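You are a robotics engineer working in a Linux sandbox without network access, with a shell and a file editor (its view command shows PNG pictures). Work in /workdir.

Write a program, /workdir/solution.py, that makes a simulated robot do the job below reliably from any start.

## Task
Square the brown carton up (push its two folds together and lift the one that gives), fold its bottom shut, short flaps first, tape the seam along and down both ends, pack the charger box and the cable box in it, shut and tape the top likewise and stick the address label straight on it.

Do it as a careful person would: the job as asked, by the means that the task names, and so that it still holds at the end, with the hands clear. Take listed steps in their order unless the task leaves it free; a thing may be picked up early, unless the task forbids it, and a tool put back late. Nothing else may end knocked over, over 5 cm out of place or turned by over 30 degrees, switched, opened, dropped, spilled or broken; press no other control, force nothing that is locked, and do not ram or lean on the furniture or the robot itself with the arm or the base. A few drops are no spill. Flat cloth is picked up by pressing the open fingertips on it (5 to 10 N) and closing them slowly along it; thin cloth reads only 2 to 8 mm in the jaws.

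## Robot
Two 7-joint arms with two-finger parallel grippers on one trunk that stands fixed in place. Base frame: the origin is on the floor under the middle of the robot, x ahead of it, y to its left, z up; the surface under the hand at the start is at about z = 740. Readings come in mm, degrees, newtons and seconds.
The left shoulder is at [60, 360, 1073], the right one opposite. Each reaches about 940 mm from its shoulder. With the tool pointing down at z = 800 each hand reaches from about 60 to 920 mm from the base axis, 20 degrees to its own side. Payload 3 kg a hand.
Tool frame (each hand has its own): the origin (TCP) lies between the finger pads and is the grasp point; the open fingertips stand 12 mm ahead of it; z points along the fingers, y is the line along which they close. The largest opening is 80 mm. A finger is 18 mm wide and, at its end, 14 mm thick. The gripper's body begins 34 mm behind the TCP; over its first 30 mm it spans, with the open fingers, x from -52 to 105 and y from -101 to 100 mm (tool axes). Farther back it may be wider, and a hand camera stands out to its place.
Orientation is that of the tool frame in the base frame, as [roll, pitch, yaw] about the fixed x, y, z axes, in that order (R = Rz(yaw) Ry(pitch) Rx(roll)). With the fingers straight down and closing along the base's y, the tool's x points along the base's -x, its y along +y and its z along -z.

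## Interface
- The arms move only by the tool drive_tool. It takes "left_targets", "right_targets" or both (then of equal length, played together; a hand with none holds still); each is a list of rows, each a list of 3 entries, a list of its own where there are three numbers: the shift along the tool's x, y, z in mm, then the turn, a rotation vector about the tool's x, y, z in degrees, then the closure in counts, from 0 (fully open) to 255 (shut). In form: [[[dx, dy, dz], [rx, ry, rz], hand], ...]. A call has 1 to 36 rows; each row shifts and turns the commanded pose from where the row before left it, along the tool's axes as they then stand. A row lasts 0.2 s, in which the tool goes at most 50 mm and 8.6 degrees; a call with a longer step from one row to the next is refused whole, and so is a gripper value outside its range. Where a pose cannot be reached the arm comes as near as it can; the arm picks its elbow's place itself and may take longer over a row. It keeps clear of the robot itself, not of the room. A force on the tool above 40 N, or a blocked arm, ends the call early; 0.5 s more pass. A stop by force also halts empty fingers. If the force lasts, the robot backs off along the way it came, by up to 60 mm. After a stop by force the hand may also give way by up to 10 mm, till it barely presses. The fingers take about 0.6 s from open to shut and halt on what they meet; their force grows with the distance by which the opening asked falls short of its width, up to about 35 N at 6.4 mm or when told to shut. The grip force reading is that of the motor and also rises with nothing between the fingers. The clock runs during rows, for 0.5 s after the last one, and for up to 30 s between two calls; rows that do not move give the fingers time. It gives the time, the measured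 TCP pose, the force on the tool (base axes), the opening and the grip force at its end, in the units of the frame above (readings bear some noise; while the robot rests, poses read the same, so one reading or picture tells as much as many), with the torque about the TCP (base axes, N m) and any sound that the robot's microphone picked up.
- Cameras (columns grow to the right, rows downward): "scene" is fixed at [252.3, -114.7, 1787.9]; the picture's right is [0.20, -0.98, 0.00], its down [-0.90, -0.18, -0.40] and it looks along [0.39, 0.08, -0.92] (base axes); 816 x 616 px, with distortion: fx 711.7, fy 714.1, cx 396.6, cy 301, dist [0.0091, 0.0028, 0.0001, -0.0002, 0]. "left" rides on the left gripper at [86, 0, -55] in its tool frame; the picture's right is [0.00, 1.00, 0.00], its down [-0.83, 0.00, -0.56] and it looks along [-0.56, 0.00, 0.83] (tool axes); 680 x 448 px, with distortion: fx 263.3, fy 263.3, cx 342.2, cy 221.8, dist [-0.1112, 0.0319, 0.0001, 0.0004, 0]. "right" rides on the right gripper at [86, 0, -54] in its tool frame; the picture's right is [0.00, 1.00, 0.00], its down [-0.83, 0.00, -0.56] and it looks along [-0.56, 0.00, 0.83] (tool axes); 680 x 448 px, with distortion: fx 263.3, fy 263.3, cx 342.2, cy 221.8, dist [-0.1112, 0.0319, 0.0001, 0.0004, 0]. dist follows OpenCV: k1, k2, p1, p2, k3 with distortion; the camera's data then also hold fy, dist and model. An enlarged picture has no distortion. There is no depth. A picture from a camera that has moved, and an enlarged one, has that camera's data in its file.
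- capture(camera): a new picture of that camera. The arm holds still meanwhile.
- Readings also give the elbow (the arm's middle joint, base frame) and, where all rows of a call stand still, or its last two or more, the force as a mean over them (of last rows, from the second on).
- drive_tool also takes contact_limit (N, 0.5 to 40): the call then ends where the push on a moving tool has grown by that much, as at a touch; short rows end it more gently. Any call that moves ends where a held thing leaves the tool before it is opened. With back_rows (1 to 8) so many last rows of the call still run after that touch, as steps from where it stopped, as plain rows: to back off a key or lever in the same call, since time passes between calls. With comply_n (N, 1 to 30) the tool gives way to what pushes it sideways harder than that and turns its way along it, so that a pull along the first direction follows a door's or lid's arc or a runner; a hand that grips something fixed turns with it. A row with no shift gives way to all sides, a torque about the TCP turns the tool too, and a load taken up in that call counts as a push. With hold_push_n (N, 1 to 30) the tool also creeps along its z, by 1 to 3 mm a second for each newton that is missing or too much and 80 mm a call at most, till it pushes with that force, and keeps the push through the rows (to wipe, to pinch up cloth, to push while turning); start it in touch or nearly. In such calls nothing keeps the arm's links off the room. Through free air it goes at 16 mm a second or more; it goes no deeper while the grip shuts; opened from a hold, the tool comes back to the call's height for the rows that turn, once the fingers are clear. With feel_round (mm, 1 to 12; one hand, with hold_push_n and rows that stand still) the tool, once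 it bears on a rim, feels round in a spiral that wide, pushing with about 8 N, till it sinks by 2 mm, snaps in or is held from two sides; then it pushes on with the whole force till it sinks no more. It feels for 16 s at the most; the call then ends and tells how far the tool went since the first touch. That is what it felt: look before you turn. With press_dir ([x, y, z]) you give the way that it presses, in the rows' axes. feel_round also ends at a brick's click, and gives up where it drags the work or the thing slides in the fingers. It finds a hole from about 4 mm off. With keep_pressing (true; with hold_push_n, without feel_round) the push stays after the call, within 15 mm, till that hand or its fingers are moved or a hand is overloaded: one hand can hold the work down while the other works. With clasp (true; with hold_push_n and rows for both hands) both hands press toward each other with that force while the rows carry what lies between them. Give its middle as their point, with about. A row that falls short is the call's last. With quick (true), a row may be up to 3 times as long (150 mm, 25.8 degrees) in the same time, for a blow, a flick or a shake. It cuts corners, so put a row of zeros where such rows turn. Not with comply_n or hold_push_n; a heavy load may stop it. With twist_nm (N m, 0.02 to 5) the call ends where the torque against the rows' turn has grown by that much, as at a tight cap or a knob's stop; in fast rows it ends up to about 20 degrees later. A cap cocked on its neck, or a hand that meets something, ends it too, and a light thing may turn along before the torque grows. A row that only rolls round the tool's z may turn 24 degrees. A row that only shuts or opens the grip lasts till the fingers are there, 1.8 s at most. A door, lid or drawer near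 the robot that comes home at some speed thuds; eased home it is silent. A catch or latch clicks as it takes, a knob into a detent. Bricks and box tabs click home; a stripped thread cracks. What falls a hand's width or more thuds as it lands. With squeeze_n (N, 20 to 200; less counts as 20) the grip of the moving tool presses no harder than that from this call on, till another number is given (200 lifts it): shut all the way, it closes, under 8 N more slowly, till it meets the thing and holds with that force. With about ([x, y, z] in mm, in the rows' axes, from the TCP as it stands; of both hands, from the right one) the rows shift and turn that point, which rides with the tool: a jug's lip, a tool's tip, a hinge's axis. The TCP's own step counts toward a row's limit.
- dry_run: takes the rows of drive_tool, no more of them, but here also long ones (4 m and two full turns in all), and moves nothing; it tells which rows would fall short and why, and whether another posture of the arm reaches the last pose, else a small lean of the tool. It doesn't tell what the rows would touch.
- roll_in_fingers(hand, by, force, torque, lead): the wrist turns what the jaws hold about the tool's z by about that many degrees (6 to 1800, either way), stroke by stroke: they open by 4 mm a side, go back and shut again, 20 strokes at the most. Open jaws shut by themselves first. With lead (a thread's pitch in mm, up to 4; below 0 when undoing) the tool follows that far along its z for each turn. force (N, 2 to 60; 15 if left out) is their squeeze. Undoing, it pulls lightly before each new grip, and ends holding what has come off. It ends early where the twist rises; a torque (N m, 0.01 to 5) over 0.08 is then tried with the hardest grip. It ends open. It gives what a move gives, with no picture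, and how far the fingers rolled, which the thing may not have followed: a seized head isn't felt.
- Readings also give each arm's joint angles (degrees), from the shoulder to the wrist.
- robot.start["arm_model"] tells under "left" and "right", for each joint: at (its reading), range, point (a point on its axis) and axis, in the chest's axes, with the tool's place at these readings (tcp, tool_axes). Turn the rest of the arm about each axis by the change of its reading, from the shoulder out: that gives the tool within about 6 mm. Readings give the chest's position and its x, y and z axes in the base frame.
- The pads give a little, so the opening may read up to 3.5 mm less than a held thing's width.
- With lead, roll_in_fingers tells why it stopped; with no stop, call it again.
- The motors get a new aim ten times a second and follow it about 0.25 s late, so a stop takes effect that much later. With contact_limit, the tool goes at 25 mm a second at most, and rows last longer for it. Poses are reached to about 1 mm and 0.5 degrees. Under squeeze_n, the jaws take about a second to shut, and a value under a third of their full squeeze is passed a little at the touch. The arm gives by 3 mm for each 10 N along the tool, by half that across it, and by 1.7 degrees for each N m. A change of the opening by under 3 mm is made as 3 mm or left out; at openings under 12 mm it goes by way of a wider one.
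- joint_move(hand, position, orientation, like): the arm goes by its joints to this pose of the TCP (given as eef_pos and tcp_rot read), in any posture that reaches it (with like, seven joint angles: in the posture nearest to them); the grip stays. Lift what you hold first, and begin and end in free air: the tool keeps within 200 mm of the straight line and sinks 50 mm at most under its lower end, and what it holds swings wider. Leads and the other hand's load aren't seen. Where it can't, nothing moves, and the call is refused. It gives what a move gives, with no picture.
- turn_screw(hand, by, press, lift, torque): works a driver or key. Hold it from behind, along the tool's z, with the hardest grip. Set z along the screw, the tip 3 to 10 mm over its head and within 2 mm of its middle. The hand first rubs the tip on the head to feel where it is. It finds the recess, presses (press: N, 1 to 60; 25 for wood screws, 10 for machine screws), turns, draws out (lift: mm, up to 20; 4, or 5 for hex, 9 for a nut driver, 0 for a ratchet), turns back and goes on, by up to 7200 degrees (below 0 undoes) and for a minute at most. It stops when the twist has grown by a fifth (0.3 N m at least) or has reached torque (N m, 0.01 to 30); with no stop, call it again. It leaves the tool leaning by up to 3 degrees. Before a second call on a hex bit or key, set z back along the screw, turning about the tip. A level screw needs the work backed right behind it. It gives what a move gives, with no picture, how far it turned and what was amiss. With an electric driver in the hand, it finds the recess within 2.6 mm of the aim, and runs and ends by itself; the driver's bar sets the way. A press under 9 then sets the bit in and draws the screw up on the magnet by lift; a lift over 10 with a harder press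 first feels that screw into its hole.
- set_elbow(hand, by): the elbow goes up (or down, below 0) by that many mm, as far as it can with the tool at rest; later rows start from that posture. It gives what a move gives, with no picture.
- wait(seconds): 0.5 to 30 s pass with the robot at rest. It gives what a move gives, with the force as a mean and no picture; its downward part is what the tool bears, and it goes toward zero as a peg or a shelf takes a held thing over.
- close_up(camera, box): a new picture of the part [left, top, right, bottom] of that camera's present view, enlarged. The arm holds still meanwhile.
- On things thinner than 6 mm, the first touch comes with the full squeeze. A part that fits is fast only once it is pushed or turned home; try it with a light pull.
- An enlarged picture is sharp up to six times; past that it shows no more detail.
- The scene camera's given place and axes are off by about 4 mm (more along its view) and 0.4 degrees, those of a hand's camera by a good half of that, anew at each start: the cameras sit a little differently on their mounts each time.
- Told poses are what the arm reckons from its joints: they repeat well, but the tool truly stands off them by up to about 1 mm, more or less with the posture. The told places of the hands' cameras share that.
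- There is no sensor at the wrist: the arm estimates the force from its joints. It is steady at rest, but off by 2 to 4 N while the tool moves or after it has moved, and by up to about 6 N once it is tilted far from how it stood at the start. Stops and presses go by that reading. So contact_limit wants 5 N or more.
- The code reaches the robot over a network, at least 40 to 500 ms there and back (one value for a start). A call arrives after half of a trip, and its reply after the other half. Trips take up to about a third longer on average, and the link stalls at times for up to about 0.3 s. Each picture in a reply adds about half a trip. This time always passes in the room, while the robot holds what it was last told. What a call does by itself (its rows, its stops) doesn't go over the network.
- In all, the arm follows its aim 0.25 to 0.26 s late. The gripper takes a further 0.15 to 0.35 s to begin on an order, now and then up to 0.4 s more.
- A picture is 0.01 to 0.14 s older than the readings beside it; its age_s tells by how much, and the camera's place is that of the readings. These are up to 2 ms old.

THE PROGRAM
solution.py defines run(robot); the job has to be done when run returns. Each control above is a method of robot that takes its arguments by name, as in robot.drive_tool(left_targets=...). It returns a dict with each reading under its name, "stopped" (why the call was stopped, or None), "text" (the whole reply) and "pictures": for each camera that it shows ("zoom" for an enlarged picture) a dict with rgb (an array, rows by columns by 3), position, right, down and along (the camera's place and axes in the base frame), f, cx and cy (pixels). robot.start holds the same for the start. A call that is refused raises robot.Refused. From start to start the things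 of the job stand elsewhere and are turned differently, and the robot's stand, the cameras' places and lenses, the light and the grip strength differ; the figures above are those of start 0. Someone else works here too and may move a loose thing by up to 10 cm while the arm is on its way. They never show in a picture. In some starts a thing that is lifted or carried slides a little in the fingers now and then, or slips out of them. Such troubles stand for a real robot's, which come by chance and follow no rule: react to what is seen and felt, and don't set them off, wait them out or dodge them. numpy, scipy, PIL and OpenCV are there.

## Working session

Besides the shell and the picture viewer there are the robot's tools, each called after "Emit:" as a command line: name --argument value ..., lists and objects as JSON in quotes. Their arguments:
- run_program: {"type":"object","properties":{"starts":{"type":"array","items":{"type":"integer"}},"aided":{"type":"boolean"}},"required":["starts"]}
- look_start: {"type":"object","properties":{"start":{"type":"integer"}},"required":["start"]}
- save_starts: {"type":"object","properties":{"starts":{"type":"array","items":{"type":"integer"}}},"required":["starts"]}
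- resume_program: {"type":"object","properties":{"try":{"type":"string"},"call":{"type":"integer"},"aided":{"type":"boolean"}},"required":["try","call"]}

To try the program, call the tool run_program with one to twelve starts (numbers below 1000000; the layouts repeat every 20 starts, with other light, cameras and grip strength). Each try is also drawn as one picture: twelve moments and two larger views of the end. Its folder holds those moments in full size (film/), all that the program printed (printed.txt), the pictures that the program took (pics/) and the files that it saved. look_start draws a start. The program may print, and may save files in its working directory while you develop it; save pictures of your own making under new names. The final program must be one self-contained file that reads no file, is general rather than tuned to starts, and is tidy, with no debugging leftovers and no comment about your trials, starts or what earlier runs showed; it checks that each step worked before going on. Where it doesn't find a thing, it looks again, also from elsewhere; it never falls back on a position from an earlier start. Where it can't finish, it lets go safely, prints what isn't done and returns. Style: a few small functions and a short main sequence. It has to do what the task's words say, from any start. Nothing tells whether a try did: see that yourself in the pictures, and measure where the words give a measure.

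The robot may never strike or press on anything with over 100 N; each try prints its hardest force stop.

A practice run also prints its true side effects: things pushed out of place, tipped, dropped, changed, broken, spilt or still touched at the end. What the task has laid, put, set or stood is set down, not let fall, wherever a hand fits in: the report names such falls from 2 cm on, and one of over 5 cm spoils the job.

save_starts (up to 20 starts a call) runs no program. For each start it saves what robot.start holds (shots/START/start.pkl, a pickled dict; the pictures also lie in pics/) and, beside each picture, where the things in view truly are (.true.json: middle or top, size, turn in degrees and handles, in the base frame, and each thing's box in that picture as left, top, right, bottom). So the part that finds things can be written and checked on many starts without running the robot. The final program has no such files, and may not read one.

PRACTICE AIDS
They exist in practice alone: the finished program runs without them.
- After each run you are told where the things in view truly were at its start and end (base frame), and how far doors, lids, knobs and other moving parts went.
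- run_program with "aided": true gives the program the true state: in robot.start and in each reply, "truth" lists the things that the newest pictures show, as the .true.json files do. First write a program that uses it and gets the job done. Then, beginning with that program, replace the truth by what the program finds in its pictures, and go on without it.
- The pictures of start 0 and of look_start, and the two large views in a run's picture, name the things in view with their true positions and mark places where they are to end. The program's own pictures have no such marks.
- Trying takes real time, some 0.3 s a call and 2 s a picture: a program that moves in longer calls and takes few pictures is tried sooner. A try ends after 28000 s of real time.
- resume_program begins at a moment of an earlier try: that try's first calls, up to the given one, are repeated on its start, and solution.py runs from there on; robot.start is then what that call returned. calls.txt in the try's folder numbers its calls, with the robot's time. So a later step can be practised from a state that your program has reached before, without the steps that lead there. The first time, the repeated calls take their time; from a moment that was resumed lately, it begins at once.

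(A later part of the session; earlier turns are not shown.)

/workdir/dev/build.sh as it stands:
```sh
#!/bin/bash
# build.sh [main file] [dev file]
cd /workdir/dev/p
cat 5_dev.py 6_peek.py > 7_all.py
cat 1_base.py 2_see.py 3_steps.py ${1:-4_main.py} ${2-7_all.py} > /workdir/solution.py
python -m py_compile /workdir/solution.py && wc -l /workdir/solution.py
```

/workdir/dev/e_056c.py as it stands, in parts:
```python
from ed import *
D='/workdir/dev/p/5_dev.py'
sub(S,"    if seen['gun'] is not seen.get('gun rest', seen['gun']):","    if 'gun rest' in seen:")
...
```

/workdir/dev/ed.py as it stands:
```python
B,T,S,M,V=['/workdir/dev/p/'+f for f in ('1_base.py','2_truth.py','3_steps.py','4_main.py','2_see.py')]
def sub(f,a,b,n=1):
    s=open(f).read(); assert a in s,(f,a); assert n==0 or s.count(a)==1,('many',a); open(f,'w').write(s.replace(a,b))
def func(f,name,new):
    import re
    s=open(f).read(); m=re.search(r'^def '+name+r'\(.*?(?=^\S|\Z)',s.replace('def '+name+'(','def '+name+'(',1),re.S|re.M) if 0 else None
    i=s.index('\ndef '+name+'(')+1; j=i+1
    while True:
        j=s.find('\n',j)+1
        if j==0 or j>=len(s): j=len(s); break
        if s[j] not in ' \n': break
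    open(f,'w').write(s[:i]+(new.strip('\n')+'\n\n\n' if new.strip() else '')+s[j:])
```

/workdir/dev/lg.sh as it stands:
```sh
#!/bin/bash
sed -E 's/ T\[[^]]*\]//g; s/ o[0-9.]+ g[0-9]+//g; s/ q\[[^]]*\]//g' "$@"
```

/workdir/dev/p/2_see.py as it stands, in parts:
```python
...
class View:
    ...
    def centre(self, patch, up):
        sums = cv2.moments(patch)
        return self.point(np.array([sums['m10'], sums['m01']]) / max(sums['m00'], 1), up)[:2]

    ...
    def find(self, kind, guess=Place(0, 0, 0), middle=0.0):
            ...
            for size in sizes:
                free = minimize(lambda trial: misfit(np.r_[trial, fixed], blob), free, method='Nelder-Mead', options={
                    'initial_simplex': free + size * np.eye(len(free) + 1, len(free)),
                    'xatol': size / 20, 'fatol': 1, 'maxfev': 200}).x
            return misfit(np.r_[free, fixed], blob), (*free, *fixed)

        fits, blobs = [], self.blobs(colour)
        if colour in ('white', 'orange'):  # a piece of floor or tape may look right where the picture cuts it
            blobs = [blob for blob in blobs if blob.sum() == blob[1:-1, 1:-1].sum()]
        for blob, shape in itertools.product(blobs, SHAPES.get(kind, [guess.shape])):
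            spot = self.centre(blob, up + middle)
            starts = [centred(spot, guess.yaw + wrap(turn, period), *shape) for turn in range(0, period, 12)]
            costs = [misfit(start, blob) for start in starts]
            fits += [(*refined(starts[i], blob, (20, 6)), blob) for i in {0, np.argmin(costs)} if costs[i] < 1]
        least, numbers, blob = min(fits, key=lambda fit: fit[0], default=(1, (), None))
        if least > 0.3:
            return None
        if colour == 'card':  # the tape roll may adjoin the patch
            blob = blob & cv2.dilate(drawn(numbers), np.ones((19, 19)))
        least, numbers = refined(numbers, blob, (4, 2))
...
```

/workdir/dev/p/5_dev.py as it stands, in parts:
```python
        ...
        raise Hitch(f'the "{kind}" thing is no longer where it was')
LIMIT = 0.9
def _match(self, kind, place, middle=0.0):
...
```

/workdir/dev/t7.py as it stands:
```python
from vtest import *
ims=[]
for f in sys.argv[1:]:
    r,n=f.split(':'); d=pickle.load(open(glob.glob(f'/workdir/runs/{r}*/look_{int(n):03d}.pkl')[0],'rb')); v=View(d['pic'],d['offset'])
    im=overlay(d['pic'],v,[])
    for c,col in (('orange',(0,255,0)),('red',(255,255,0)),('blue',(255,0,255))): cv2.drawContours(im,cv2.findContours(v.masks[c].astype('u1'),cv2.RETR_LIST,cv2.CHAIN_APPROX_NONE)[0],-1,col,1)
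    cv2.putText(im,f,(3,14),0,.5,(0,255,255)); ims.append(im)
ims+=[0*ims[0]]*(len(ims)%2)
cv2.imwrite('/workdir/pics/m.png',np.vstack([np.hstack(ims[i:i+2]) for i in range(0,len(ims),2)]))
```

View /workdir/pics/m.png

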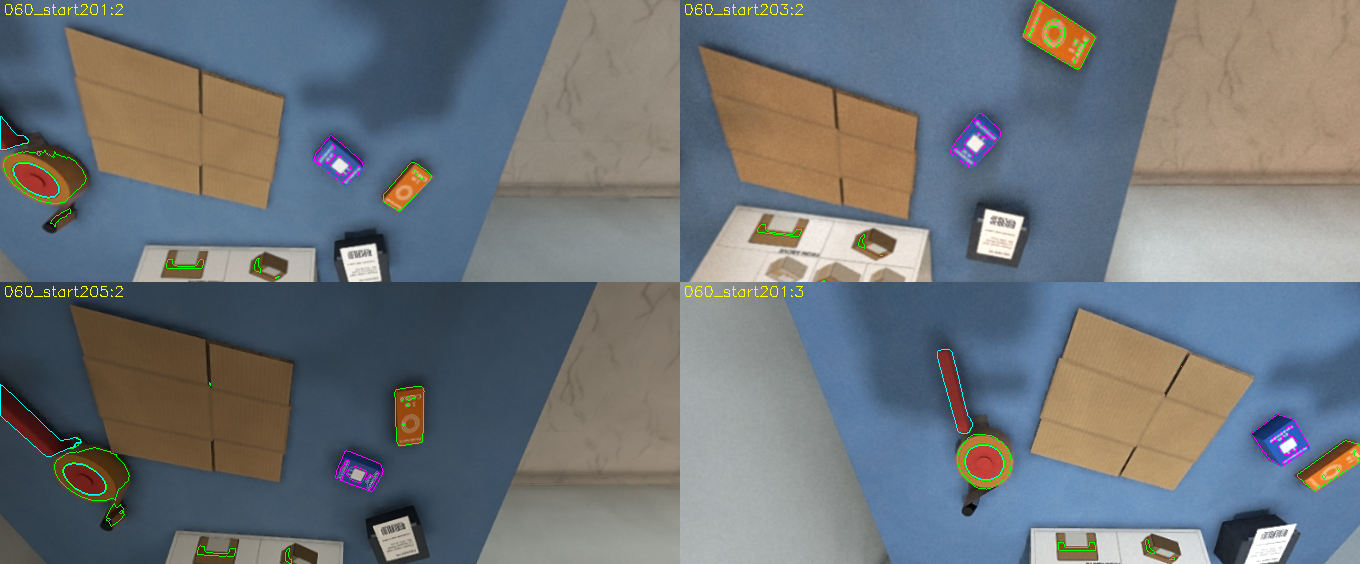

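```bash
cd /workdir/dev; python - <<'E'
from ed import *
sub(V,"""            blobs = [blob for blob in blobs if blob.sum() == blob[1:-1, 1:-1].sum()]
""","""            blobs = [blob for blob in blobs if blob.sum() == blob[1:-1, 1:-1].sum()]
        if colour == 'orange':  # and so may the tape that is drawn on the board at the back
            blobs = [blob for blob in blobs if self.centre(blob, up)[0] < 850]
""")
sub('/workdir/dev/p/5_dev.py','LIMIT = 0.9','LIMIT = 0.7')
E
./build.sh
```

```text
1361 /workdir/solution.py
```

Emit:
run_program --starts '[202,203,209,210,211,212,213,214]' --aided false

```text
start 202: the program ran to its end; ended at 515 s after 214 calls; force stops 1, the hardest at 47 N; side effects: none; picture: runs/064_start202/film.png
truly, at the start (base frame, mm): brown carton middle [507.0, -219.0, 742.0], turned -149.0 degrees; charger box middle [693.0, -116.0, 758.0], turned -159.0 degrees; brown carton inside top [484.0, -181.0, 813.0], turned -149.0 degrees; cable box middle [649.0, 62.0, 753.0], turned 147.0 degrees; address label middle [775.0, 77.0, 815.0], turned -97.0 degrees; brown carton back top flap middle [432.0, -366.0, 751.0], turned to 0.0 degrees (shut 90.0, open 0.0); brown carton back wall middle [388.0, -292.0, 751.0], turned to 178.0 degrees (shut 90.0, open 0.0); brown carton right top flap middle [405.0, -378.0, 744.0], turned to -0.0 degrees (shut 90.0, open 0.0); brown carton front top flap middle [552.0, -293.0, 742.0], turned to 0.0 degrees (shut 90.0, open 0.0); brown carton right wall middle [362.0, -308.0, 744.0], turned to 2.0 degrees (shut 90.0, open 0.0); brown carton left top flap middle [576.0, -274.0, 748.0], turned to 0.0 degrees (shut 90.0, open 0.0); brown carton left wall middle [533.0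, -204.0, 748.0], turned to 2.0 degrees (shut 90.0, open 0.0); brown carton back bottom flap middle [343.0, -218.0, 751.0], turned to 0.0 degrees (shut 90.0, open 0.0); brown carton right bottom flap middle [319.0, -237.0, 744.0], turned to -0.0 degrees (shut 90.0, open 0.0); brown carton front bottom flap middle [462.0, -146.0, 742.0], turned to 0.0 degrees (shut 90.0, open 0.0); brown carton left bottom flap middle [490.0, -133.0, 748.0], turned to 0.0 degrees (shut 90.0, open 0.0)
truly, at the end (base frame, mm): brown carton middle [533.0, 39.0, 861.0], turned 171.0 degrees; charger box middle [548.0, 245.0, 758.0], turned -90.0 degrees; cable box middle [425.0, 245.0, 753.0], turned 90.0 degrees; address label middle [775.0, 77.0, 815.0], turned -97.0 degrees; red tape gun middle [470.0, -366.0, 769.0], turned -100.0 degrees; brown carton back wall middle [506.0, -102.0, 861.0], turned to 91.8 degrees (shut 90.0, open 0.0); brown carton back bottom flap middle [511.0, -74.0, 934.0], turned to 52.3 degrees (shut 90.0, open 0.0); brown carton back top flap middle [506.0, -102.0, 775.0], turned to 0.5 degrees (shut 90.0, open 0.0); brown carton right bottom flap middle [454.0, -22.0, 909.0], turned to 89.1 degrees (shut 90.0, open 0.0); brown carton left bottom flap middle [585.0, -41.0, 909.0], turned to 88.8 degrees (shut 90.0, open 0.0); brown carton right wall middle [419.0, -15.0, 861.0], turned to 88.2 degrees (shut 90.0, open 0.0); brown carton front bottom flap middle [529.0, 13.0, 936.0], turned to 47.8 degrees (shut 90.0, open 0.0); brown carton right top flap middle [419.0, -15.0, 779.0], turned to 0.0 degrees (shut 90.0, open 0.0)
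truly, parts that move: brown carton back top flap turns from 90 (shut) to 0 (open) degrees: 0 at the start, -0.5 to 1.1 on the way, 0.5 at the end; brown carton back wall turns from 90 (shut) to 0 (open) degrees: 178 at the start, 45 to 178 on the way, 91.8 at the end; brown carton right top flap turns from 90 (shut) to 0 (open) degrees: -0 at the start, -0 to -0 on the way, 0 at the end; brown carton front top flap turns from 90 (shut) to 0 (open) degrees: 0 at the start, 0 to 1.4 on the way, 1.4 at the end; brown carton right wall turns from 90 (shut) to 0 (open) degrees: 2 at the start, 2 to 135 on the way, 88.2 at the end; brown carton left top flap turns from 90 (shut) to 0 (open) degrees: 0 at the start, 0 to 0 on the way, -0 at the end; brown carton left wall turns from 90 (shut) to 0 (open) degrees: 2 at the start, 2 to 135 on the way, 88.2 at the end; brown carton back bottom flap turns from 90 (shut) to 0 (open) degrees: 0 at the start, -61.3 to 90.7 on the way, 52.3 at the end
park_box: the fingers do not get round the cable box
shut_and_tape: stopped in row 21 (right hand): the force on the tool passed its limit at 47 N (the readings are from after the stop); the commanded pose is now the measured one
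shut_and_tape: the right hand cannot reach
shut_and_tape: the right hand cannot reach
shut_and_tape: the right hand cannot reach
shut_and_tape: the right hand cannot reach
GAVE UP shutting and taping the bottom

start 203: the program ran to its end; ended at 1167 s after 536 calls; force stops 2, the hardest at 45 N; side effects: none; picture: runs/064_start203/film.png
truly, at the start (base frame, mm): brown carton middle [657.0, -208.0, 742.0], turned -108.0 degrees; charger box middle [616.0, 23.0, 758.0], turned 47.0 degrees; brown carton inside top [615.0, -194.0, 813.0], turned -108.0 degrees; cable box middle [456.0, 166.0, 753.0], turned 154.0 degrees; address label middle [795.0, 63.0, 815.0], turned -104.0 degrees; brown carton back bottom flap middle [531.0, -314.0, 751.0], turned to 0.0 degrees (shut 90.0, open 0.0); brown carton right bottom flap middle [525.0, -344.0, 744.0], turned to -0.0 degrees (shut 90.0, open 0.0); brown carton back wall middle [613.0, -341.0, 751.0], turned to 178.0 degrees (shut 90.0, open 0.0); brown carton right wall middle [603.0, -370.0, 744.0], turned to 2.0 degrees (shut 90.0, open 0.0); brown carton front bottom flap middle [575.0, -181.0, 742.0], turned to 0.0 degrees (shut 90.0, open 0.0); brown carton left bottom flap middle [588.0, -154.0, 748.0], turned to 0.0 degrees (shut 90.0, open 0.0); brown carton left wall middle [666.0, -180.0, 748.0], turned to 2.0 degrees (shut 90.0, open 0.0); brown carton back top flap middle [695.0, -368.0, 751.0], turned to 0.0 degrees (shut 90.0, open 0.0); brown carton right top flap middle [682.0, -396.0, 744.0], turned to -0.0 degrees (shut 90.0, open 0.0); brown carton front top flap middle [739.0, -235.0, 742.0], turned to 0.0 degrees (shut 90.0, open 0.0); brown carton left top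 flap middle [745.0, -206.0, 748.0], turned to 0.0 degrees (shut 90.0, open 0.0)
truly, at the end (base frame, mm): brown carton middle [490.0, -56.0, 792.0], turned -1.0 degrees; address label middle [496.0, -105.0, 845.0], turned -91.0 degrees; brown carton back top flap middle [489.0, -164.0, 843.0], turned to 90.2 degrees (shut 90.0, open 0.0); brown carton back wall middle [488.0, -200.0, 793.0], turned to 90.7 degrees (shut 90.0, open 0.0); brown carton left top flap middle [423.0, -127.0, 839.0], turned to 89.9 degrees (shut 90.0, open 0.0); brown carton right top flap middle [555.0, -130.0, 839.0], turned to 89.9 degrees (shut 90.0, open 0.0); brown carton front top flap middle [489.0, -92.0, 843.0], turned to 90.3 degrees (shut 90.0, open 0.0); brown carton left wall middle [387.0, -126.0, 793.0], turned to 89.3 degrees (shut 90.0, open 0.0); brown carton back bottom flap middle [489.0, -165.0, 742.0], turned to 89.9 degrees (shut 90.0, open 0.0); brown carton right wall middle [591.0, -130.0, 793.0], turned to 89.3 degrees (shut 90.0, open 0.0)
truly, parts that move: brown carton back bottom flap turns from 90 (shut) to 0 (open) degrees: 0 at the start, -62.3 to 90.9 on the way, 89.9 at the end; brown carton right bottom flap turns from 90 (shut) to 0 (open) degrees: -0 at the start, -0 to 159.8 on the way, 89.7 at the end; brown carton back wall turns from 90 (shut) to 0 (open) degrees: 178 at the start, 45 to 178 on the way, 90.7 at the end; brown carton right wall turns from 90 (shut) to 0 (open) degrees: 2 at the start, 2 to 135 on the way, 89.3 at the end; brown carton front bottom flap turns from 90 (shut) to 0 (open) degrees: 0 at the start, -64.4 to 90.7 on the way, 89.9 at the end; brown carton left bottom flap turns from 90 (shut) to 0 (open) degrees: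 0 at the start, 0 to 150.8 on the way, 89.7 at the end; brown carton left wall turns from 90 (shut) to 0 (open) degrees: 2 at the start, 2 to 135 on the way, 89.3 at the end; brown carton back top flap turns from 90 (shut) to 0 (open) degrees: 0 at the start, -54.5 to 90.9 on the way, 90.2 at the end
shut_and_tape: stopped in row 15 (right hand): the force on the tool passed its limit at 40 N (the readings are from after the stop); the commanded pose is now the measured one
shut_and_tape: the tape does not stick
stick_label: nothing of the kind "label" is to be seen
DONE

start 209: the program ran to its end; ended at 931 s after 391 calls; force stops 0; side effects: none; picture: runs/064_start209/film.png
truly, at the start (base frame, mm): brown carton middle [564.0, -154.0, 742.0], turned -123.0 degrees; charger box middle [603.0, 125.0, 758.0], turned 133.0 degrees; brown carton inside top [527.0, -130.0, 813.0], turned -123.0 degrees; cable box middle [490.0, 240.0, 753.0], turned -102.0 degrees; address label middle [748.0, 83.0, 815.0], turned -93.0 degrees; brown carton back wall middle [489.0, -272.0, 751.0], turned to 178.0 degrees (shut 90.0, open 0.0); brown carton back top flap middle [562.0, -318.0, 751.0], turned to 0.0 degrees (shut 90.0, open 0.0); brown carton right wall middle [473.0, -297.0, 744.0], turned to 2.0 degrees (shut 90.0, open 0.0); brown carton right top flap middle [542.0, -341.0, 744.0], turned to -0.0 degrees (shut 90.0, open 0.0); brown carton back bottom flap middle [416.0, -225.0, 751.0], turned to 0.0 degrees (shut 90.0, open 0.0); brown carton left wall middle [581.0, -128.0, 748.0], turned to 2.0 degrees (shut 90.0, open 0.0); brown carton front top flap middle [637.0, -200.0, 742.0], turned to 0.0 degrees (shut 90.0, open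 0.0); brown carton left top flap middle [650.0, -173.0, 748.0], turned to 0.0 degrees (shut 90.0, open 0.0); brown carton right bottom flap middle [403.0, -253.0, 744.0], turned to -0.0 degrees (shut 90.0, open 0.0); brown carton front bottom flap middle [492.0, -107.0, 742.0], turned to 0.0 degrees (shut 90.0, open 0.0); brown carton left bottom flap middle [511.0, -84.0, 748.0], turned to 0.0 degrees (shut 90.0, open 0.0)
truly, at the end (base frame, mm): brown carton middle [494.0, -57.0, 792.0], turned -4.0 degrees; address label middle [504.0, -105.0, 845.0], turned -94.0 degrees; brown carton back top flap middle [490.0, -165.0, 843.0], turned to 90.2 degrees (shut 90.0, open 0.0); brown carton back wall middle [488.0, -200.0, 792.0], turned to 91.6 degrees (shut 90.0, open 0.0); brown carton left top flap middle [425.0, -123.0, 839.0], turned to 89.9 degrees (shut 90.0, open 0.0); brown carton right top flap middle [557.0, -134.0, 839.0], turned to 89.9 degrees (shut 90.0, open 0.0); brown carton front top flap middle [492.0, -92.0, 843.0], turned to 90.3 degrees (shut 90.0, open 0.0); brown carton left wall middle [389.0, -122.0, 792.0], turned to 88.4 degrees (shut 90.0, open 0.0); brown carton back bottom flap middle [490.0, -165.0, 742.0], turned to 90.0 degrees (shut 90.0, open 0.0); brown carton right wall middle [593.0, -136.0, 792.0], turned to 88.4 degrees (shut 90.0, open 0.0); red tape gun middle [666.0, -468.0, 769.0], turned 15.0 degrees
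truly, parts that move: brown carton back wall turns from 90 (shut) to 0 (open) degrees: 178 at the start, 45 to 178 on the way, 91.6 at the end; brown carton back top flap turns from 90 (shut) to 0 (open) degrees: 0 at the start, -48.9 to 90.5 on the way, 90.2 at the end; brown carton right wall turns from 90 (shut) to 0 (open) degrees: 2 at the start, 2 to 135 on the way, 88.4 at the end; brown carton right top flap turns from 90 (shut) to 0 (open) degrees: -0 at the start, -24.3 to 151.7 on the way, 89.9 at the end; brown carton back bottom flap turns from 90 (shut) to 0 (open) degrees: 0 at the start, -55.5 to 90.7 on the way, 90 at the end; brown carton left wall turns from 90 (shut) to 0 (open) degrees: 2 at the start, 2 to 135 on the way, 88.4 at the end; brown carton front top flap turns from 90 (shut) to 0 (open) degrees: 0 at the start, -64.4 to 90.5 on the way, 90.3 at the end; brown carton left top flap turns from 90 (shut) to 0 (open) degrees: 0 at the start, -25.3 to 154.9 on the way, 89.9 at the end
DONE

start 210: the program ran to its end; ended at 885 s after 401 calls; force stops 0; side effects: none; picture: runs/064_start210/film.png
truly, at the start (base frame, mm): brown carton middle [645.0, -64.0, 742.0], turned -139.0 degrees; charger box middle [675.0, 171.0, 758.0], turned -16.0 degrees; brown carton inside top [616.0, -30.0, 813.0], turned -139.0 degrees; cable box middle [578.0, 282.0, 753.0], turned -177.0 degrees; address label middle [801.0, 230.0, 815.0], turned -70.0 degrees; brown carton back wall middle [540.0, -156.0, 751.0], turned to 178.0 degrees (shut 90.0, open 0.0); brown carton back bottom flap middle [483.0, -91.0, 751.0], turned to 0.0 degrees (shut 90.0, open 0.0); brown carton right bottom flap middle [463.0, -114.0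, 744.0], turned to -0.0 degrees (shut 90.0, open 0.0); brown carton right wall middle [517.0, -176.0, 744.0], turned to 2.0 degrees (shut 90.0, open 0.0); brown carton back top flap middle [596.0, -221.0, 751.0], turned to 0.0 degrees (shut 90.0, open 0.0); brown carton right top flap middle [571.0, -238.0, 744.0], turned to -0.0 degrees (shut 90.0, open 0.0); brown carton front bottom flap middle [588.0, 1.0, 742.0], turned to 0.0 degrees (shut 90.0, open 0.0); brown carton left bottom flap middle [613.0, 18.0, 748.0], turned to 0.0 degrees (shut 90.0, open 0.0); brown carton left wall middle [668.0, -44.0, 748.0], turned to 2.0 degrees (shut 90.0, open 0.0); brown carton front top flap middle [702.0, -129.0, 742.0], turned to 0.0 degrees (shut 90.0, open 0.0); brown carton left top flap middle [722.0, -106.0, 748.0], turned to 0.0 degrees (shut 90.0, open 0.0)
truly, at the end (base frame, mm): brown carton middle [494.0, -57.0, 792.0], turned -3.0 degrees; address label middle [493.0, -110.0, 845.0], turned -93.0 degrees; brown carton back top flap middle [490.0, -165.0, 843.0], turned to 90.2 degrees (shut 90.0, open 0.0); brown carton back wall middle [488.0, -201.0, 793.0], turned to 91.0 degrees (shut 90.0, open 0.0); brown carton left top flap middle [425.0, -125.0, 839.0], turned to 90.0 degrees (shut 90.0, open 0.0); red tape gun middle [574.0, -427.0, 769.0], turned 35.0 degrees; brown carton right top flap middle [557.0, -133.0, 839.0], turned to 90.0 degrees (shut 90.0, open 0.0); brown carton front top flap middle [492.0, -93.0, 843.0], turned to 90.3 degrees (shut 90.0, open 0.0); brown carton left wall middle [390.0, -123.0, 792.0], turned to 89.0 degrees (shut 90.0, open 0.0); brown carton right wall middle [593.0, -135.0, 792.0], turned to 89.0 degrees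 (shut 90.0, open 0.0)
truly, parts that move: brown carton back wall turns from 90 (shut) to 0 (open) degrees: 178 at the start, 45 to 178 on the way, 91 at the end; brown carton back bottom flap turns from 90 (shut) to 0 (open) degrees: 0 at the start, -58.8 to 90.6 on the way, 89.9 at the end; brown carton right bottom flap turns from 90 (shut) to 0 (open) degrees: -0 at the start, -0 to 154.9 on the way, 89.7 at the end; brown carton right wall turns from 90 (shut) to 0 (open) degrees: 2 at the start, 2 to 135 on the way, 89 at the end; brown carton back top flap turns from 90 (shut) to 0 (open) degrees: 0 at the start, -52.4 to 90.5 on the way, 90.2 at the end; brown carton right top flap turns from 90 (shut) to 0 (open) degrees: -0 at the start, -24.5 to 148.6 on the way, 90 at the end; brown carton front bottom flap turns from 90 (shut) to 0 (open) degrees: 0 at the start, -64.1 to 90.5 on the way, 90 at the end; brown carton left bottom flap turns from 90 (shut) to 0 (open) degrees: 0 at the start, 0 to 151.3 on the way, 89.7 at the end
DONE

start 211: the program ran to its end; ended at 1315 s after 602 calls; force stops 0; side effects: none; picture: runs/064_start211/film.png
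truly, at the start (base frame, mm): brown carton middle [664.0, -197.0, 742.0], turned -103.0 degrees; charger box middle [524.0, 29.0, 758.0], turned -130.0 degrees; brown carton inside top [621.0, -187.0, 813.0], turned -103.0 degrees; cable box middle [668.0, -18.0, 753.0], turned 81.0 degrees; address label middle [700.0, 161.0, 815.0], turned -116.0 degrees; brown carton back bottom flap middle [548.0, -313.0, 751.0], turned to 0.0 degrees (shut 90.0, open 0.0); brown carton back wall middle [632.0, -333.0, 751.0], turned to 178.0 degrees (shut 90.0, open 0.0); brown carton front bottom flap middle [580.0, -177.0, 742.0], turned to 0.0 degrees (shut 90.0, open 0.0); brown carton left bottom flap middle [591.0, -149.0, 748.0], turned to 0.0 degrees (shut 90.0, open 0.0); label feeder middle [723.0, 149.0, 777.0], turned -116.0 degrees; brown carton left wall middle [671.0, -168.0, 748.0], turned to 2.0 degrees (shut 90.0, open 0.0); brown carton back top flap middle [716.0, -353.0, 751.0], turned to 0.0 degrees (shut 90.0, open 0.0); brown carton front top flap middle [748.0, -217.0, 742.0], turned to 0.0 degrees (shut 90.0, open 0.0); brown carton left top flap middle [752.0, -187.0, 748.0], turned to 0.0 degrees (shut 90.0, open 0.0)
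truly, at the end (base frame, mm): brown carton middle [497.0, -58.0, 792.0], turned -5.0 degrees; address label middle [700.0, 161.0, 815.0], turned -116.0 degrees; brown carton back top flap middle [490.0, -165.0, 844.0], turned to 89.9 degrees (shut 90.0, open 0.0); brown carton back wall middle [486.0, -201.0, 793.0], turned to 91.4 degrees (shut 90.0, open 0.0); brown carton left top flap middle [426.0, -122.0, 840.0], turned to 89.7 degrees (shut 90.0, open 0.0); brown carton right top flap middle [557.0, -136.0, 840.0], turned to 89.7 degrees (shut 90.0, open 0.0); brown carton front top flap middle [493.0, -93.0, 843.0], turned to 90.0 degrees (shut 90.0, open 0.0); brown carton left wall middle [390.0, -120.0, 793.0], turned to 88.6 degrees (shut 90.0, open 0.0); brown carton right wall middle [593.0, -139.0, 793.0], turned to 88.6 degrees (shut 90.0, open 0.0)
truly, parts that move: brown carton back bottom flap turns from 90 (shut) to 0 (open) degrees: 0 at the start, -60.4 to 90.6 on the way, 89.8 at the end; brown carton back wall turns from 90 (shut) to 0 (open) degrees: 178 at the start, 45 to 178 on the way, 91.4 at the end; brown carton front bottom flap turns from 90 (shut) to 0 (open) degrees: 0 at the start, -57.7 to 90.5 on the way, 89.8 at the end; brown carton left bottom flap turns from 90 (shut) to 0 (open) degrees: 0 at the start, 0 to 153.4 on the way, 89.7 at the end; brown carton left wall turns from 90 (shut) to 0 (open) degrees: 2 at the start, 2 to 135 on the way, 88.6 at the end; brown carton back top flap turns from 90 (shut) to 0 (open) degrees: 0 at the start, -55.8 to 90.7 on the way, 89.9 at the end; brown carton front top flap turns from 90 (shut) to 0 (open) degrees: 0 at the start, -54.1 to 90.5 on the way, 90 at the end; brown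 carton left top flap turns from 90 (shut) to 0 (open) degrees: 0 at the start, -24.1 to 153.4 on the way, 89.7 at the end
park_box: the "cable" thing is no longer where it was
park_box: the left hand cannot reach
shut_and_tape: the tape does not cover the seam and both ends
shut_and_tape: the tape does not cover the seam and both ends
stick_label: the left hand cannot reach
stick_label: the left hand cannot reach
stick_label: the left hand cannot reach
stick_label: the left hand cannot reach
stick_label: the left hand cannot reach
GAVE UP sticking the label on

start 212: the program ran to its end; ended at 1049 s after 470 calls; force stops 0; side effects: none; picture: runs/064_start212/film.png
truly, at the start (base frame, mm): brown carton middle [549.0, -236.0, 742.0], turned 140.0 degrees; charger box middle [635.0, -15.0, 758.0], turned -5.0 degrees; brown carton inside top [577.0, -202.0, 813.0], turned 140.0 degrees; cable box middle [591.0, 129.0, 753.0], turned 128.0 degrees; address label middle [798.0, 36.0, 815.0], turned -90.0 degrees; brown carton left top flap middle [519.0, -319.0, 748.0], turned to 0.0 degrees (shut 90.0, open 0.0); brown carton front top flap middle [493.0, -302.0, 742.0], turned to 0.0 degrees (shut 90.0, open 0.0); red tape gun middle [528.0, -566.0, 769.0], turned 17.0 degrees; brown carton left wall middle [572.0, -255.0, 748.0], turned to 2.0 degrees (shut 90.0, open 0.0); label feeder middle [824.0, 36.0, 777.0], turned -90.0 degrees; brown carton left bottom flap middle [625.0, -192.0, 748.0], turned to 0.0 degrees (shut 90.0, open 0.0); brown carton back top flap middle [386.0, -212.0, 751.0], turned to 0.0 degrees (shut 90.0, open 0.0); brown carton front bottom flap middle [604.0, -170.0, 742.0], turned to 0.0 degrees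 (shut 90.0, open 0.0); brown carton back wall middle [441.0, -146.0, 751.0], turned to 178.0 degrees (shut 90.0, open 0.0); brown carton back bottom flap middle [497.0, -80.0, 751.0], turned to 0.0 degrees (shut 90.0, open 0.0); leaflet middle [896.0, -295.0, 873.0], turned -101.0 degrees
truly, at the end (base frame, mm): brown carton middle [491.0, -58.0, 792.0], turned -1.0 degrees; address label middle [504.0, -106.0, 845.0], turned -91.0 degrees; brown carton back top flap middle [491.0, -166.0, 843.0], turned to 90.3 degrees (shut 90.0, open 0.0); brown carton back wall middle [490.0, -201.0, 792.0], turned to 91.2 degrees (shut 90.0, open 0.0); brown carton left top flap middle [424.0, -127.0, 839.0], turned to 90.2 degrees (shut 90.0, open 0.0); brown carton right top flap middle [556.0, -132.0, 839.0], turned to 90.1 degrees (shut 90.0, open 0.0); brown carton front top flap middle [490.0, -93.0, 843.0], turned to 90.3 degrees (shut 90.0, open 0.0); red tape gun middle [547.0, -551.0, 769.0], turned 21.0 degrees; brown carton left wall middle [388.0, -127.0, 792.0], turned to 88.8 degrees (shut 90.0, open 0.0); brown carton right wall middle [592.0, -132.0, 792.0], turned to 88.8 degrees (shut 90.0, open 0.0)
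truly, parts that move: brown carton left top flap turns from 90 (shut) to 0 (open) degrees: 0 at the start, -25.7 to 155.8 on the way, 90.2 at the end; brown carton front top flap turns from 90 (shut) to 0 (open) degrees: 0 at the start, -56.7 to 90.6 on the way, 90.3 at the end; brown carton left wall turns from 90 (shut) to 0 (open) degrees: 2 at the start, 2 to 135 on the way, 88.8 at the end; brown carton left bottom flap turns from 90 (shut) to 0 (open) degrees: 0 at the start, 0 to 155.4 on the way, 89.7 at the end; brown carton back top flap turns from 90 (shut) to 0 (open) degrees: 0 at the start, -55 to 90.7 on the way, 90.3 at the end; brown carton front bottom flap turns from 90 (shut) to 0 (open) degrees: 0 at the start, -61 to 90.4 on the way, 90 at the end; brown carton back wall turns from 90 (shut) to 0 (open) degrees: 178 at the start, 45 to 178 on the way, 91.2 at the end; brown carton back bottom flap turns from 90 (shut) to 0 (open) degrees: 0 at the start, -61.5 to 90.6 on the way, 90 at the end
pack_box: stopped in row 4 (left hand): the held thing left the tool; the commanded pose is now the measured one
shut_and_tape: stopped in row 14 (right hand): the held thing left the tool; the commanded pose is now the measured one
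DONE

start 213: the program ran to its end; ended at 906 s after 386 calls; force stops 0; side effects: none; picture: runs/064_start213/film.png
truly, at the start (base frame, mm): brown carton middle [672.0, -173.0, 742.0], turned -129.0 degrees; charger box middle [599.0, 78.0, 758.0], turned -46.0 degrees; brown carton inside top [638.0, -144.0, 813.0], turned -129.0 degrees; cable box middle [597.0, 228.0, 753.0], turned 134.0 degrees; address label middle [786.0, 141.0, 815.0], turned -105.0 degrees; brown carton back bottom flap middle [517.0, -226.0, 751.0], turned to 0.0 degrees (shut 90.0, open 0.0); brown carton right bottom flap middle [501.0, -252.0, 744.0], turned to -0.0 degrees (shut 90.0, open 0.0); brown carton back wall middle [584.0, -281.0, 751.0], turned to 178.0 degrees (shut 90.0, open 0.0); label feeder middle [811.0, 134.0, 777.0], turned -105.0 degrees; brown carton front bottom flap middle [606.0, -118.0, 742.0], turned to 0.0 degrees (shut 90.0, open 0.0); brown carton back top flap middle [650.0, -336.0, 751.0], turned to 0.0 degrees (shut 90.0, open 0.0); brown carton left bottom flap middle [628.0, -97.0, 748.0], turned to 0.0 degrees (shut 90.0, open 0.0); brown carton left wall middle [691.0, -149.0, 748.0], turned to 2.0 degrees (shut 90.0, open 0.0); brown carton front top flap middle [739.0, -227.0, 742.0], turned to 0.0 degrees (shut 90.0, open 0.0); brown carton left top flap middle [755.0, -202.0, 748.0], turned to 0.0 degrees (shut 90.0, open 0.0); red tape gun middle [581.0, -536.0, 769.0], turned 10.0 degrees
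truly, at the end (base frame, mm): brown carton middle [490.0, -56.0, 792.0], turned -2.0 degrees; cable box middle [426.0, 244.0, 753.0], turned 90.0 degrees; address label middle [500.0, -102.0, 845.0], turned -91.0 degrees; brown carton back top flap middle [489.0, -164.0, 843.0], turned to 90.2 degrees (shut 90.0, open 0.0); brown carton back wall middle [488.0, -199.0, 792.0], turned to 91.3 degrees (shut 90.0, open 0.0); brown carton left top flap middle [423.0, -125.0, 839.0], turned to 90.6 degrees (shut 90.0, open 0.0); brown carton right top flap middle [555.0, -131.0, 839.0], turned to 90.0 degrees (shut 90.0, open 0.0); brown carton front top flap middle [489.0, -91.0, 843.0], turned to 90.3 degrees (shut 90.0, open 0.0); brown carton left wall middle [387.0, -124.0, 792.0], turned to 88.7 degrees (shut 90.0, open 0.0); red tape gun middle [594.0, -526.0, 769.0], turned 12.0 degrees; brown carton right wall middle [591.0, -131.0, 792.0], turned to 88.7 degrees (shut 90.0, open 0.0)
truly, parts that move: brown carton back bottom flap turns from 90 (shut) to 0 (open) degrees: 0 at the start, -62.1 to 91 on the way, 90 at the end; brown carton right bottom flap turns from 90 (shut) to 0 (open) degrees: -0 at the start, -0 to 157.4 on the way, 89.7 at the end; brown carton back wall turns from 90 (shut) to 0 (open) degrees: 178 at the start, 45 to 178 on the way, 91.3 at the end; brown carton front bottom flap turns from 90 (shut) to 0 (open) degrees: 0 at the start, -65.3 to 90.7 on the way, 90 at the end; brown carton back top flap turns from 90 (shut) to 0 (open) degrees: 0 at the start, -53.9 to 90.6 on the way, 90.2 at the end; brown carton left bottom flap turns from 90 (shut) to 0 (open) degrees: 0 at the start, 0 to 155.8 on the way, 89.7 at the end; brown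 carton left wall turns from 90 (shut) to 0 (open) degrees: 2 at the start, 2 to 135 on the way, 88.7 at the end; brown carton front top flap turns from 90 (shut) to 0 (open) degrees: 0 at the start, -60 to 90.5 on the way, 90.3 at the end
DONE

start 214: the program ran to its end; ended at 1024 s after 401 calls; force stops 0; side effects: none; picture: runs/064_start214/film.png
truly, at the start (base frame, mm): brown carton middle [644.0, -128.0, 742.0], turned -120.0 degrees; charger box middle [671.0, 66.0, 758.0], turned -154.0 degrees; brown carton inside top [605.0, -106.0, 813.0], turned -120.0 degrees; cable box middle [504.0, 129.0, 753.0], turned 124.0 degrees; address label middle [808.0, 165.0, 815.0], turned -121.0 degrees; brown carton back wall middle [573.0, -249.0, 751.0], turned to 178.0 degrees (shut 90.0, open 0.0); brown carton back top flap middle [648.0, -293.0, 751.0], turned to 0.0 degrees (shut 90.0, open 0.0); brown carton back bottom flap middle [499.0, -206.0, 751.0], turned to 0.0 degrees (shut 90.0, open 0.0); brown carton front top flap middle [718.0, -172.0, 742.0], turned to 0.0 degrees (shut 90.0, open 0.0); brown carton left wall middle [659.0, -102.0, 748.0], turned to 2.0 degrees (shut 90.0, open 0.0); brown carton left top flap middle [730.0, -144.0, 748.0], turned to 0.0 degrees (shut 90.0, open 0.0); label feeder middle [830.0, 151.0, 777.0], turned -121.0 degrees; brown carton front bottom flap middle [569.0, -85.0, 742.0], turned to 0.0 degrees (shut 90.0, open 0.0); brown carton left bottom flap middle [588.0, -61.0, 748.0], turned to 0.0 degrees (shut 90.0, open 0.0); red tape gun middle [676.0, -505.0, 769.0], turned 27.0 degrees; leaflet middle [969.0, -174.0, 873.0], turned -91.0 degrees
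truly, at the end (base frame, mm): brown carton middle [491.0, -56.0, 792.0], turned -2.0 degrees; address label middle [495.0, -103.0, 845.0], turned -92.0 degrees; brown carton back top flap middle [494.0, -164.0, 843.0], turned to 90.1 degrees (shut 90.0, open 0.0); brown carton back wall middle [493.0, -199.0, 793.0], turned to 92.7 degrees (shut 90.0, open 0.0); brown carton left top flap middle [426.0, -124.0, 839.0], turned to 89.9 degrees (shut 90.0, open 0.0); brown carton right top flap middle [558.0, -131.0, 839.0], turned to 89.9 degrees (shut 90.0, open 0.0); brown carton front top flap middle [490.0, -91.0, 843.0], turned to 90.2 degrees (shut 90.0, open 0.0); brown carton left wall middle [390.0, -125.0, 792.0], turned to 87.3 degrees (shut 90.0, open 0.0); brown carton right wall middle [594.0, -131.0, 792.0], turned to 87.3 degrees (shut 90.0, open 0.0)
truly, parts that move: brown carton back wall turns from 90 (shut) to 0 (open) degrees: 178 at the start, 45 to 178 on the way, 92.7 at the end; brown carton back top flap turns from 90 (shut) to 0 (open) degrees: 0 at the start, -53.9 to 90.4 on the way, 90.1 at the end; brown carton back bottom flap turns from 90 (shut) to 0 (open) degrees: 0 at the start, -58.4 to 90.4 on the way, 89.9 at the end; brown carton front top flap turns from 90 (shut) to 0 (open) degrees: 0 at the start, -60.5 to 90.4 on the way, 90.2 at the end; brown carton left wall turns from 90 (shut) to 0 (open) degrees: 2 at the start, 2 to 135 on the way, 87.3 at the end; brown carton left top flap turns from 90 (shut) to 0 (open) degrees: 0 at the start, -24.9 to 155.7 on the way, 89.9 at the end; brown carton front bottom flap turns from 90 (shut) to 0 (open) degrees: 0 at the start, -66.7 to 90.4 on the way, 89.9 at the end; brown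 carton left bottom flap turns from 90 (shut) to 0 (open) degrees: 0 at the start, 0 to 157 on the way, 89.7 at the end
park_box: the "cable" thing is no longer where it was
DONE
```

```bash
cd /workdir/dev; grep -h "^?" ../runs/064*/log.txt | awk '{k=$3" "$4; r=$8; if(!(k in n)||r<lo[k])lo[k]=r; n[k]++; a[k]=a[k]" "r} END{for(k in n)print k,n[k],"min",lo[k]}' | sort; grep "^?" ../runs/064*/log.txt | awk '$8<1.0' | cut -c9-; grep -n "inside" ../runs/064_start213/log.txt -B2 | cut -c1-150
```

```text
fold_long_flaps open 19 min 1.09
fold_short_flaps open 15 min 1.18
pick_box cable 16 min -29.47
pick_box charger 16 min 1.93
return_gun gun 19 min -1.83
slide_gun gun 3 min 1.92
spread_flaps open 22 min 1.08
square_up tube 8 min 1.13
stick_label shut 12 min 1.02
swing open 22 min 1.02
take_gun gun 22 min 1.00
tip_over shut 7 min 1.10
tip_over tube 8 min 1.02
064_start203/log.txt:?361 confirm return_gun gun -4186 2283 ratio -1.83
064_start211/log.txt:?27 confirm pick_box cable -16973 576 ratio -29.47
064_start214/log.txt:?10 confirm pick_box cable -37983 16922 ratio -2.24
251-#236 t571 look:1315 L[444,-41,1204] F[0,2,0] T[-0.2,-0.0,-0.3] o0.0 g31 q[13,-2,33,100,1,81,46]
252-@237 t571 l open 501,-42,80,-41,-22 iou 0.97
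253:  inside charger -> False
--
268-#251 t596 set_box_down:604 L[511,-43,807] F[0,3,-2] T[-0.2,-0.1,-0.0] o67.5 g0 q[21,37,20,110,-14,41,40]
269-#252 t598 set_box_down:605 L[511,-42,1008] F[0,1,-3] T[0.0,0.1,-0.3] o67.5 g0 q[18,17,25,106,-5,63,35]
270:  inside charger -> True
--
272-#254 t600 look:1315 L[444,-41,1204] F[0,3,-3] T[-0.3,-0.1,-0.2] o67.5 g0 q[19,-2,27,101,1,81,46]
273-@255 t600 l open 501,-43,80,-40,-23 iou 0.97
274:  inside cable -> True
```

```bash
cd /workdir/dev; python t7.py 064_start213:256 064_start214:$(grep -B1 "inside cable -> False" ../runs/064_start214/log.txt | head -1 | sed -E 's/@([0-9]+).*/\1/' | awk '{print $1+1}'); ./lg.sh ../runs/064_start202/log.txt | grep -n "== 9" -A200 | grep -v "fly\|look:" | cut -c1-190 | sed -n 1,75p
```

```text
144:== 9 shutting and taping the bottom @134
146-@136 t352 l open 524,-34,-9,-44,132 iou 0.97
147-#137 t358 fold_long_flaps:953 L[492,127,1040] F[1,1,2] R[445,-177,1040] F[-1,0,1]
148-#138 t363 fold_long_flaps:954 L[492,126,940] F[1,3,2] R[445,-177,939] F[-1,0,0]
149-?140 confirm fold_long_flaps open 95797 83458 ratio 1.15
150-#141 t369 fold_long_flaps:956 L[473,0,928] F[1,0,8] R[463,-65,928] F[-2,-1,5]
151-#142 t371 fold_long_flaps:957 L[468,-28,928] F[0,1,18] R[464,-65,928] F[-3,0,6]
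152-#143 t374 fold_long_flaps:959 R[447,-167,1057] F[-1,-1,-4]
153-  bear left -> 0.0
154-#144 t378 fold_long_flaps:961 R[430,-379,1120] F[0,0,-1]
156-@146 t381 r gun 668,-615,22,0 iou 0.95
157-#147 t384 grip_gun:978 R[632,-646,917] F[0,1,2]
158-#148 t386 grip_gun:979 R[632,-646,826] F[0,-1,0]
159-#149 t390 grip_gun:979 R[632,-646,766] F[0,0,0]
160-  lower right -> 0.0
161-?150 confirm take_gun gun 42746 28364 ratio 1.51
162-#151 t394 grip_gun:983 R[632,-646,766] F[-2,0,0]
163-#153 t398 raise_gun:1005 R[500,-426,767] F[-1,-2,-3]
164-#154 t402 raise_gun:1007 R[546,-523,898] F[-2,0,-6]
165-  sag -> -0.72
166-  bear left -> 0.0
167-#156 t408 lay_tape:1136 L[469,-28,928] F[2,0,3] R[597,-350,959] F[-2,-1,4] stopped in row 21 (right hand): the force on the tool passed its limit at 47 N (the readings are from after the
168-HITCH ['shut_and_tape:1168', 'lay_tape:1136', 'roll:1128'] stopped in row 21 (right hand): the force on the tool passed its limit at 47 N (the readings are from after the stop); the comm
169-#158 t412 back_off:268 R[593,-376,1003] F[-3,-1,-4] stopped in row 5 (right hand): the held thing left the tool; the commanded pose is now the measured one
170-#159 t417 withdraw:261 R[429,-381,1120] F[-2,-2,1]
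171-#160 t420 back_off:266 L[470,-30,931] F[3,0,2]
172-#161 t422 back_off:268 L[470,-28,1018] F[1,-1,0]
173-#162 t426 withdraw:261 L[430,330,1120] F[1,1,0]
175-@164 t428 r gun 622,-380,-85,90 iou 0.24
177-@166 t431 r gun 623,-381,-84,90 iou 0.22
178-#167 t435 grip_gun:978 R[622,-367,984] F[0,1,2]
179-#168 t437 grip_gun:979 R[622,-366,894] F[-1,-1,0]
180-#169 t440 grip_gun:979 R[622,-367,835] F[0,0,0]
181-  lower right -> 0.0
182-#170 t444 grip_gun:983 R[622,-367,835] F[1,-1,2]
183-#171 t445 tip_gun:1048 R[568,-393,835] F[0,0,-5]
184-#172 t451 tip_gun:1049 R[480,-402,815] F[0,0,-5]
185-#173 t453 tip_gun:1051 R[480,-402,814] F[1,-1,-3]
186-#174 t456 tip_gun:1053 R[439,-407,962] F[-1,1,-4]
188-@176 t462 r gun 471,-368,-98,0 iou 0.94
190-@178 t464 r gun 471,-368,-98,0 iou 0.94
191-#179 t468 grip_gun:978 R[475,-391,1008] F[1,0,0] right hand out of reach, approached as far as the arm can: row 6 (row 6: joint 5, 6 at its end (1 is at the shoulder); short by 3.0 mm an
192-HITCH ['shut_and_tape:1160', 'recover_gun:1084', 'bring:732'] the right hand cannot reach
193-#181 t471 back_off:268 L[430,330,1129] F[0,2,0]
194-#182 t472 withdraw:261 L[430,330,1120] F[2,1,2]
195-#183 t473 back_off:268 R[475,-391,1009] F[-1,-1,-1] right hand out of reach, approached as far as the arm can: row 1 (row 1: joint 5, 6 at its end (1 is at the shoulder); short by 7.0 mm
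196-#184 t474 withdraw:261 R[474,-390,1010] F[1,0,-2] right hand out of reach, approached as far as the arm can: row 1 (row 1: joint 5, 6 at its end (1 is at the shoulder); short by 4.0 mm a
198-@186 t476 r gun 472,-368,-98,0 iou 0.95
200-@188 t478 r gun 472,-368,-98,0 iou 0.95
201-#189 t481 grip_gun:978 R[473,-375,998] F[0,0,-1] right hand out of reach, approached as far as the arm can: row 5 (row 5: joint 5, 6 at its end (1 is at the shoulder); short by 3.0 mm an
202-HITCH ['shut_and_tape:1160', 'recover_gun:1084', 'bring:732'] the right hand cannot reach
203-#191 t485 back_off:268 L[430,330,1129] F[1,2,0]
204-#192 t486 withdraw:261 L[430,330,1120] F[1,1,2]
205-#193 t487 back_off:268 R[472,-374,1000] F[-1,0,-1] right hand out of reach, approached as far as the arm can: row 1 (row 1: joint 5, 6 at its end (1 is at the shoulder); short by 8.0 mm 
206-#194 t488 withdraw:261 R[471,-375,1002] F[0,-1,0] right hand out of reach, approached as far as the arm can: row 1 (row 1: joint 5, 6 at its end (1 is at the shoulder); short by 5.0 mm a
208-@196 t489 r gun 472,-367,-99,0 iou 0.94
210-@198 t492 r gun 472,-368,-99,0 iou 0.95
211-#199 t495 grip_gun:978 R[469,-364,991] F[-1,-2,-3] right hand out of reach, approached as far as the arm can: row 4 (row 4: joint 5, 6 at its end (1 is at the shoulder); short by 3.0 mm 
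212-HITCH ['shut_and_tape:1160', 'recover_gun:1084', 'bring:732'] the right hand cannot reach
213-#201 t498 back_off:268 L[430,330,1130] F[0,1,0]
214-#202 t499 withdraw:261 L[430,330,1120] F[1,2,2]
215-#203 t500 back_off:268 R[469,-364,994] F[-1,-2,-1] right hand out of reach, approached as far as the arm can: row 1 (row 1: joint 5, 6 at its end (1 is at the shoulder); short by 7.0 mm 
216-#204 t501 withdraw:261 R[468,-364,995] F[0,-1,-2] right hand out of reach, approached as far as the arm can: row 1 (row 1: joint 5, 6 at its end (1 is at the shoulder); short by 7.0 mm a
218-@206 t502 r gun 473,-366,-99,0 iou 0.94
220-@208 t505 r gun 473,-366,-99,0 iou 0.94
221-#209 t508 grip_gun:978 R[467,-354,986] F[0,-2,-1] right hand out of reach, approached as far as the arm can: row 3 (row 3: joint 5, 6 at its end (1 is at the shoulder); short by 2.0 mm a
222-HITCH ['shut_and_tape:1160', 'recover_gun:1084', 'bring:732'] the right hand cannot reach
223-#211 t511 back_off:268 L[430,330,1129] F[1,2,-2]
224-#212 t512 withdraw:261 L[430,330,1120] F[1,1,2]
225-#213 t513 back_off:268 R[467,-354,988] F[-1,0,-1] right hand out of reach, approached as far as the arm can: row 1 (row 1: joint 5, 6 at its end (1 is at the shoulder); short by 8.0 mm a
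226-#214 t514 withdraw:261 R[466,-355,988] F[1,-2,0] right hand out of reach, approached as far as the arm can: row 1 (row 1: joint 5, 6 at its end (1 is at the shoulder); short by 10.0 mm a
227-GAVE UP shutting and taping the bottom
```

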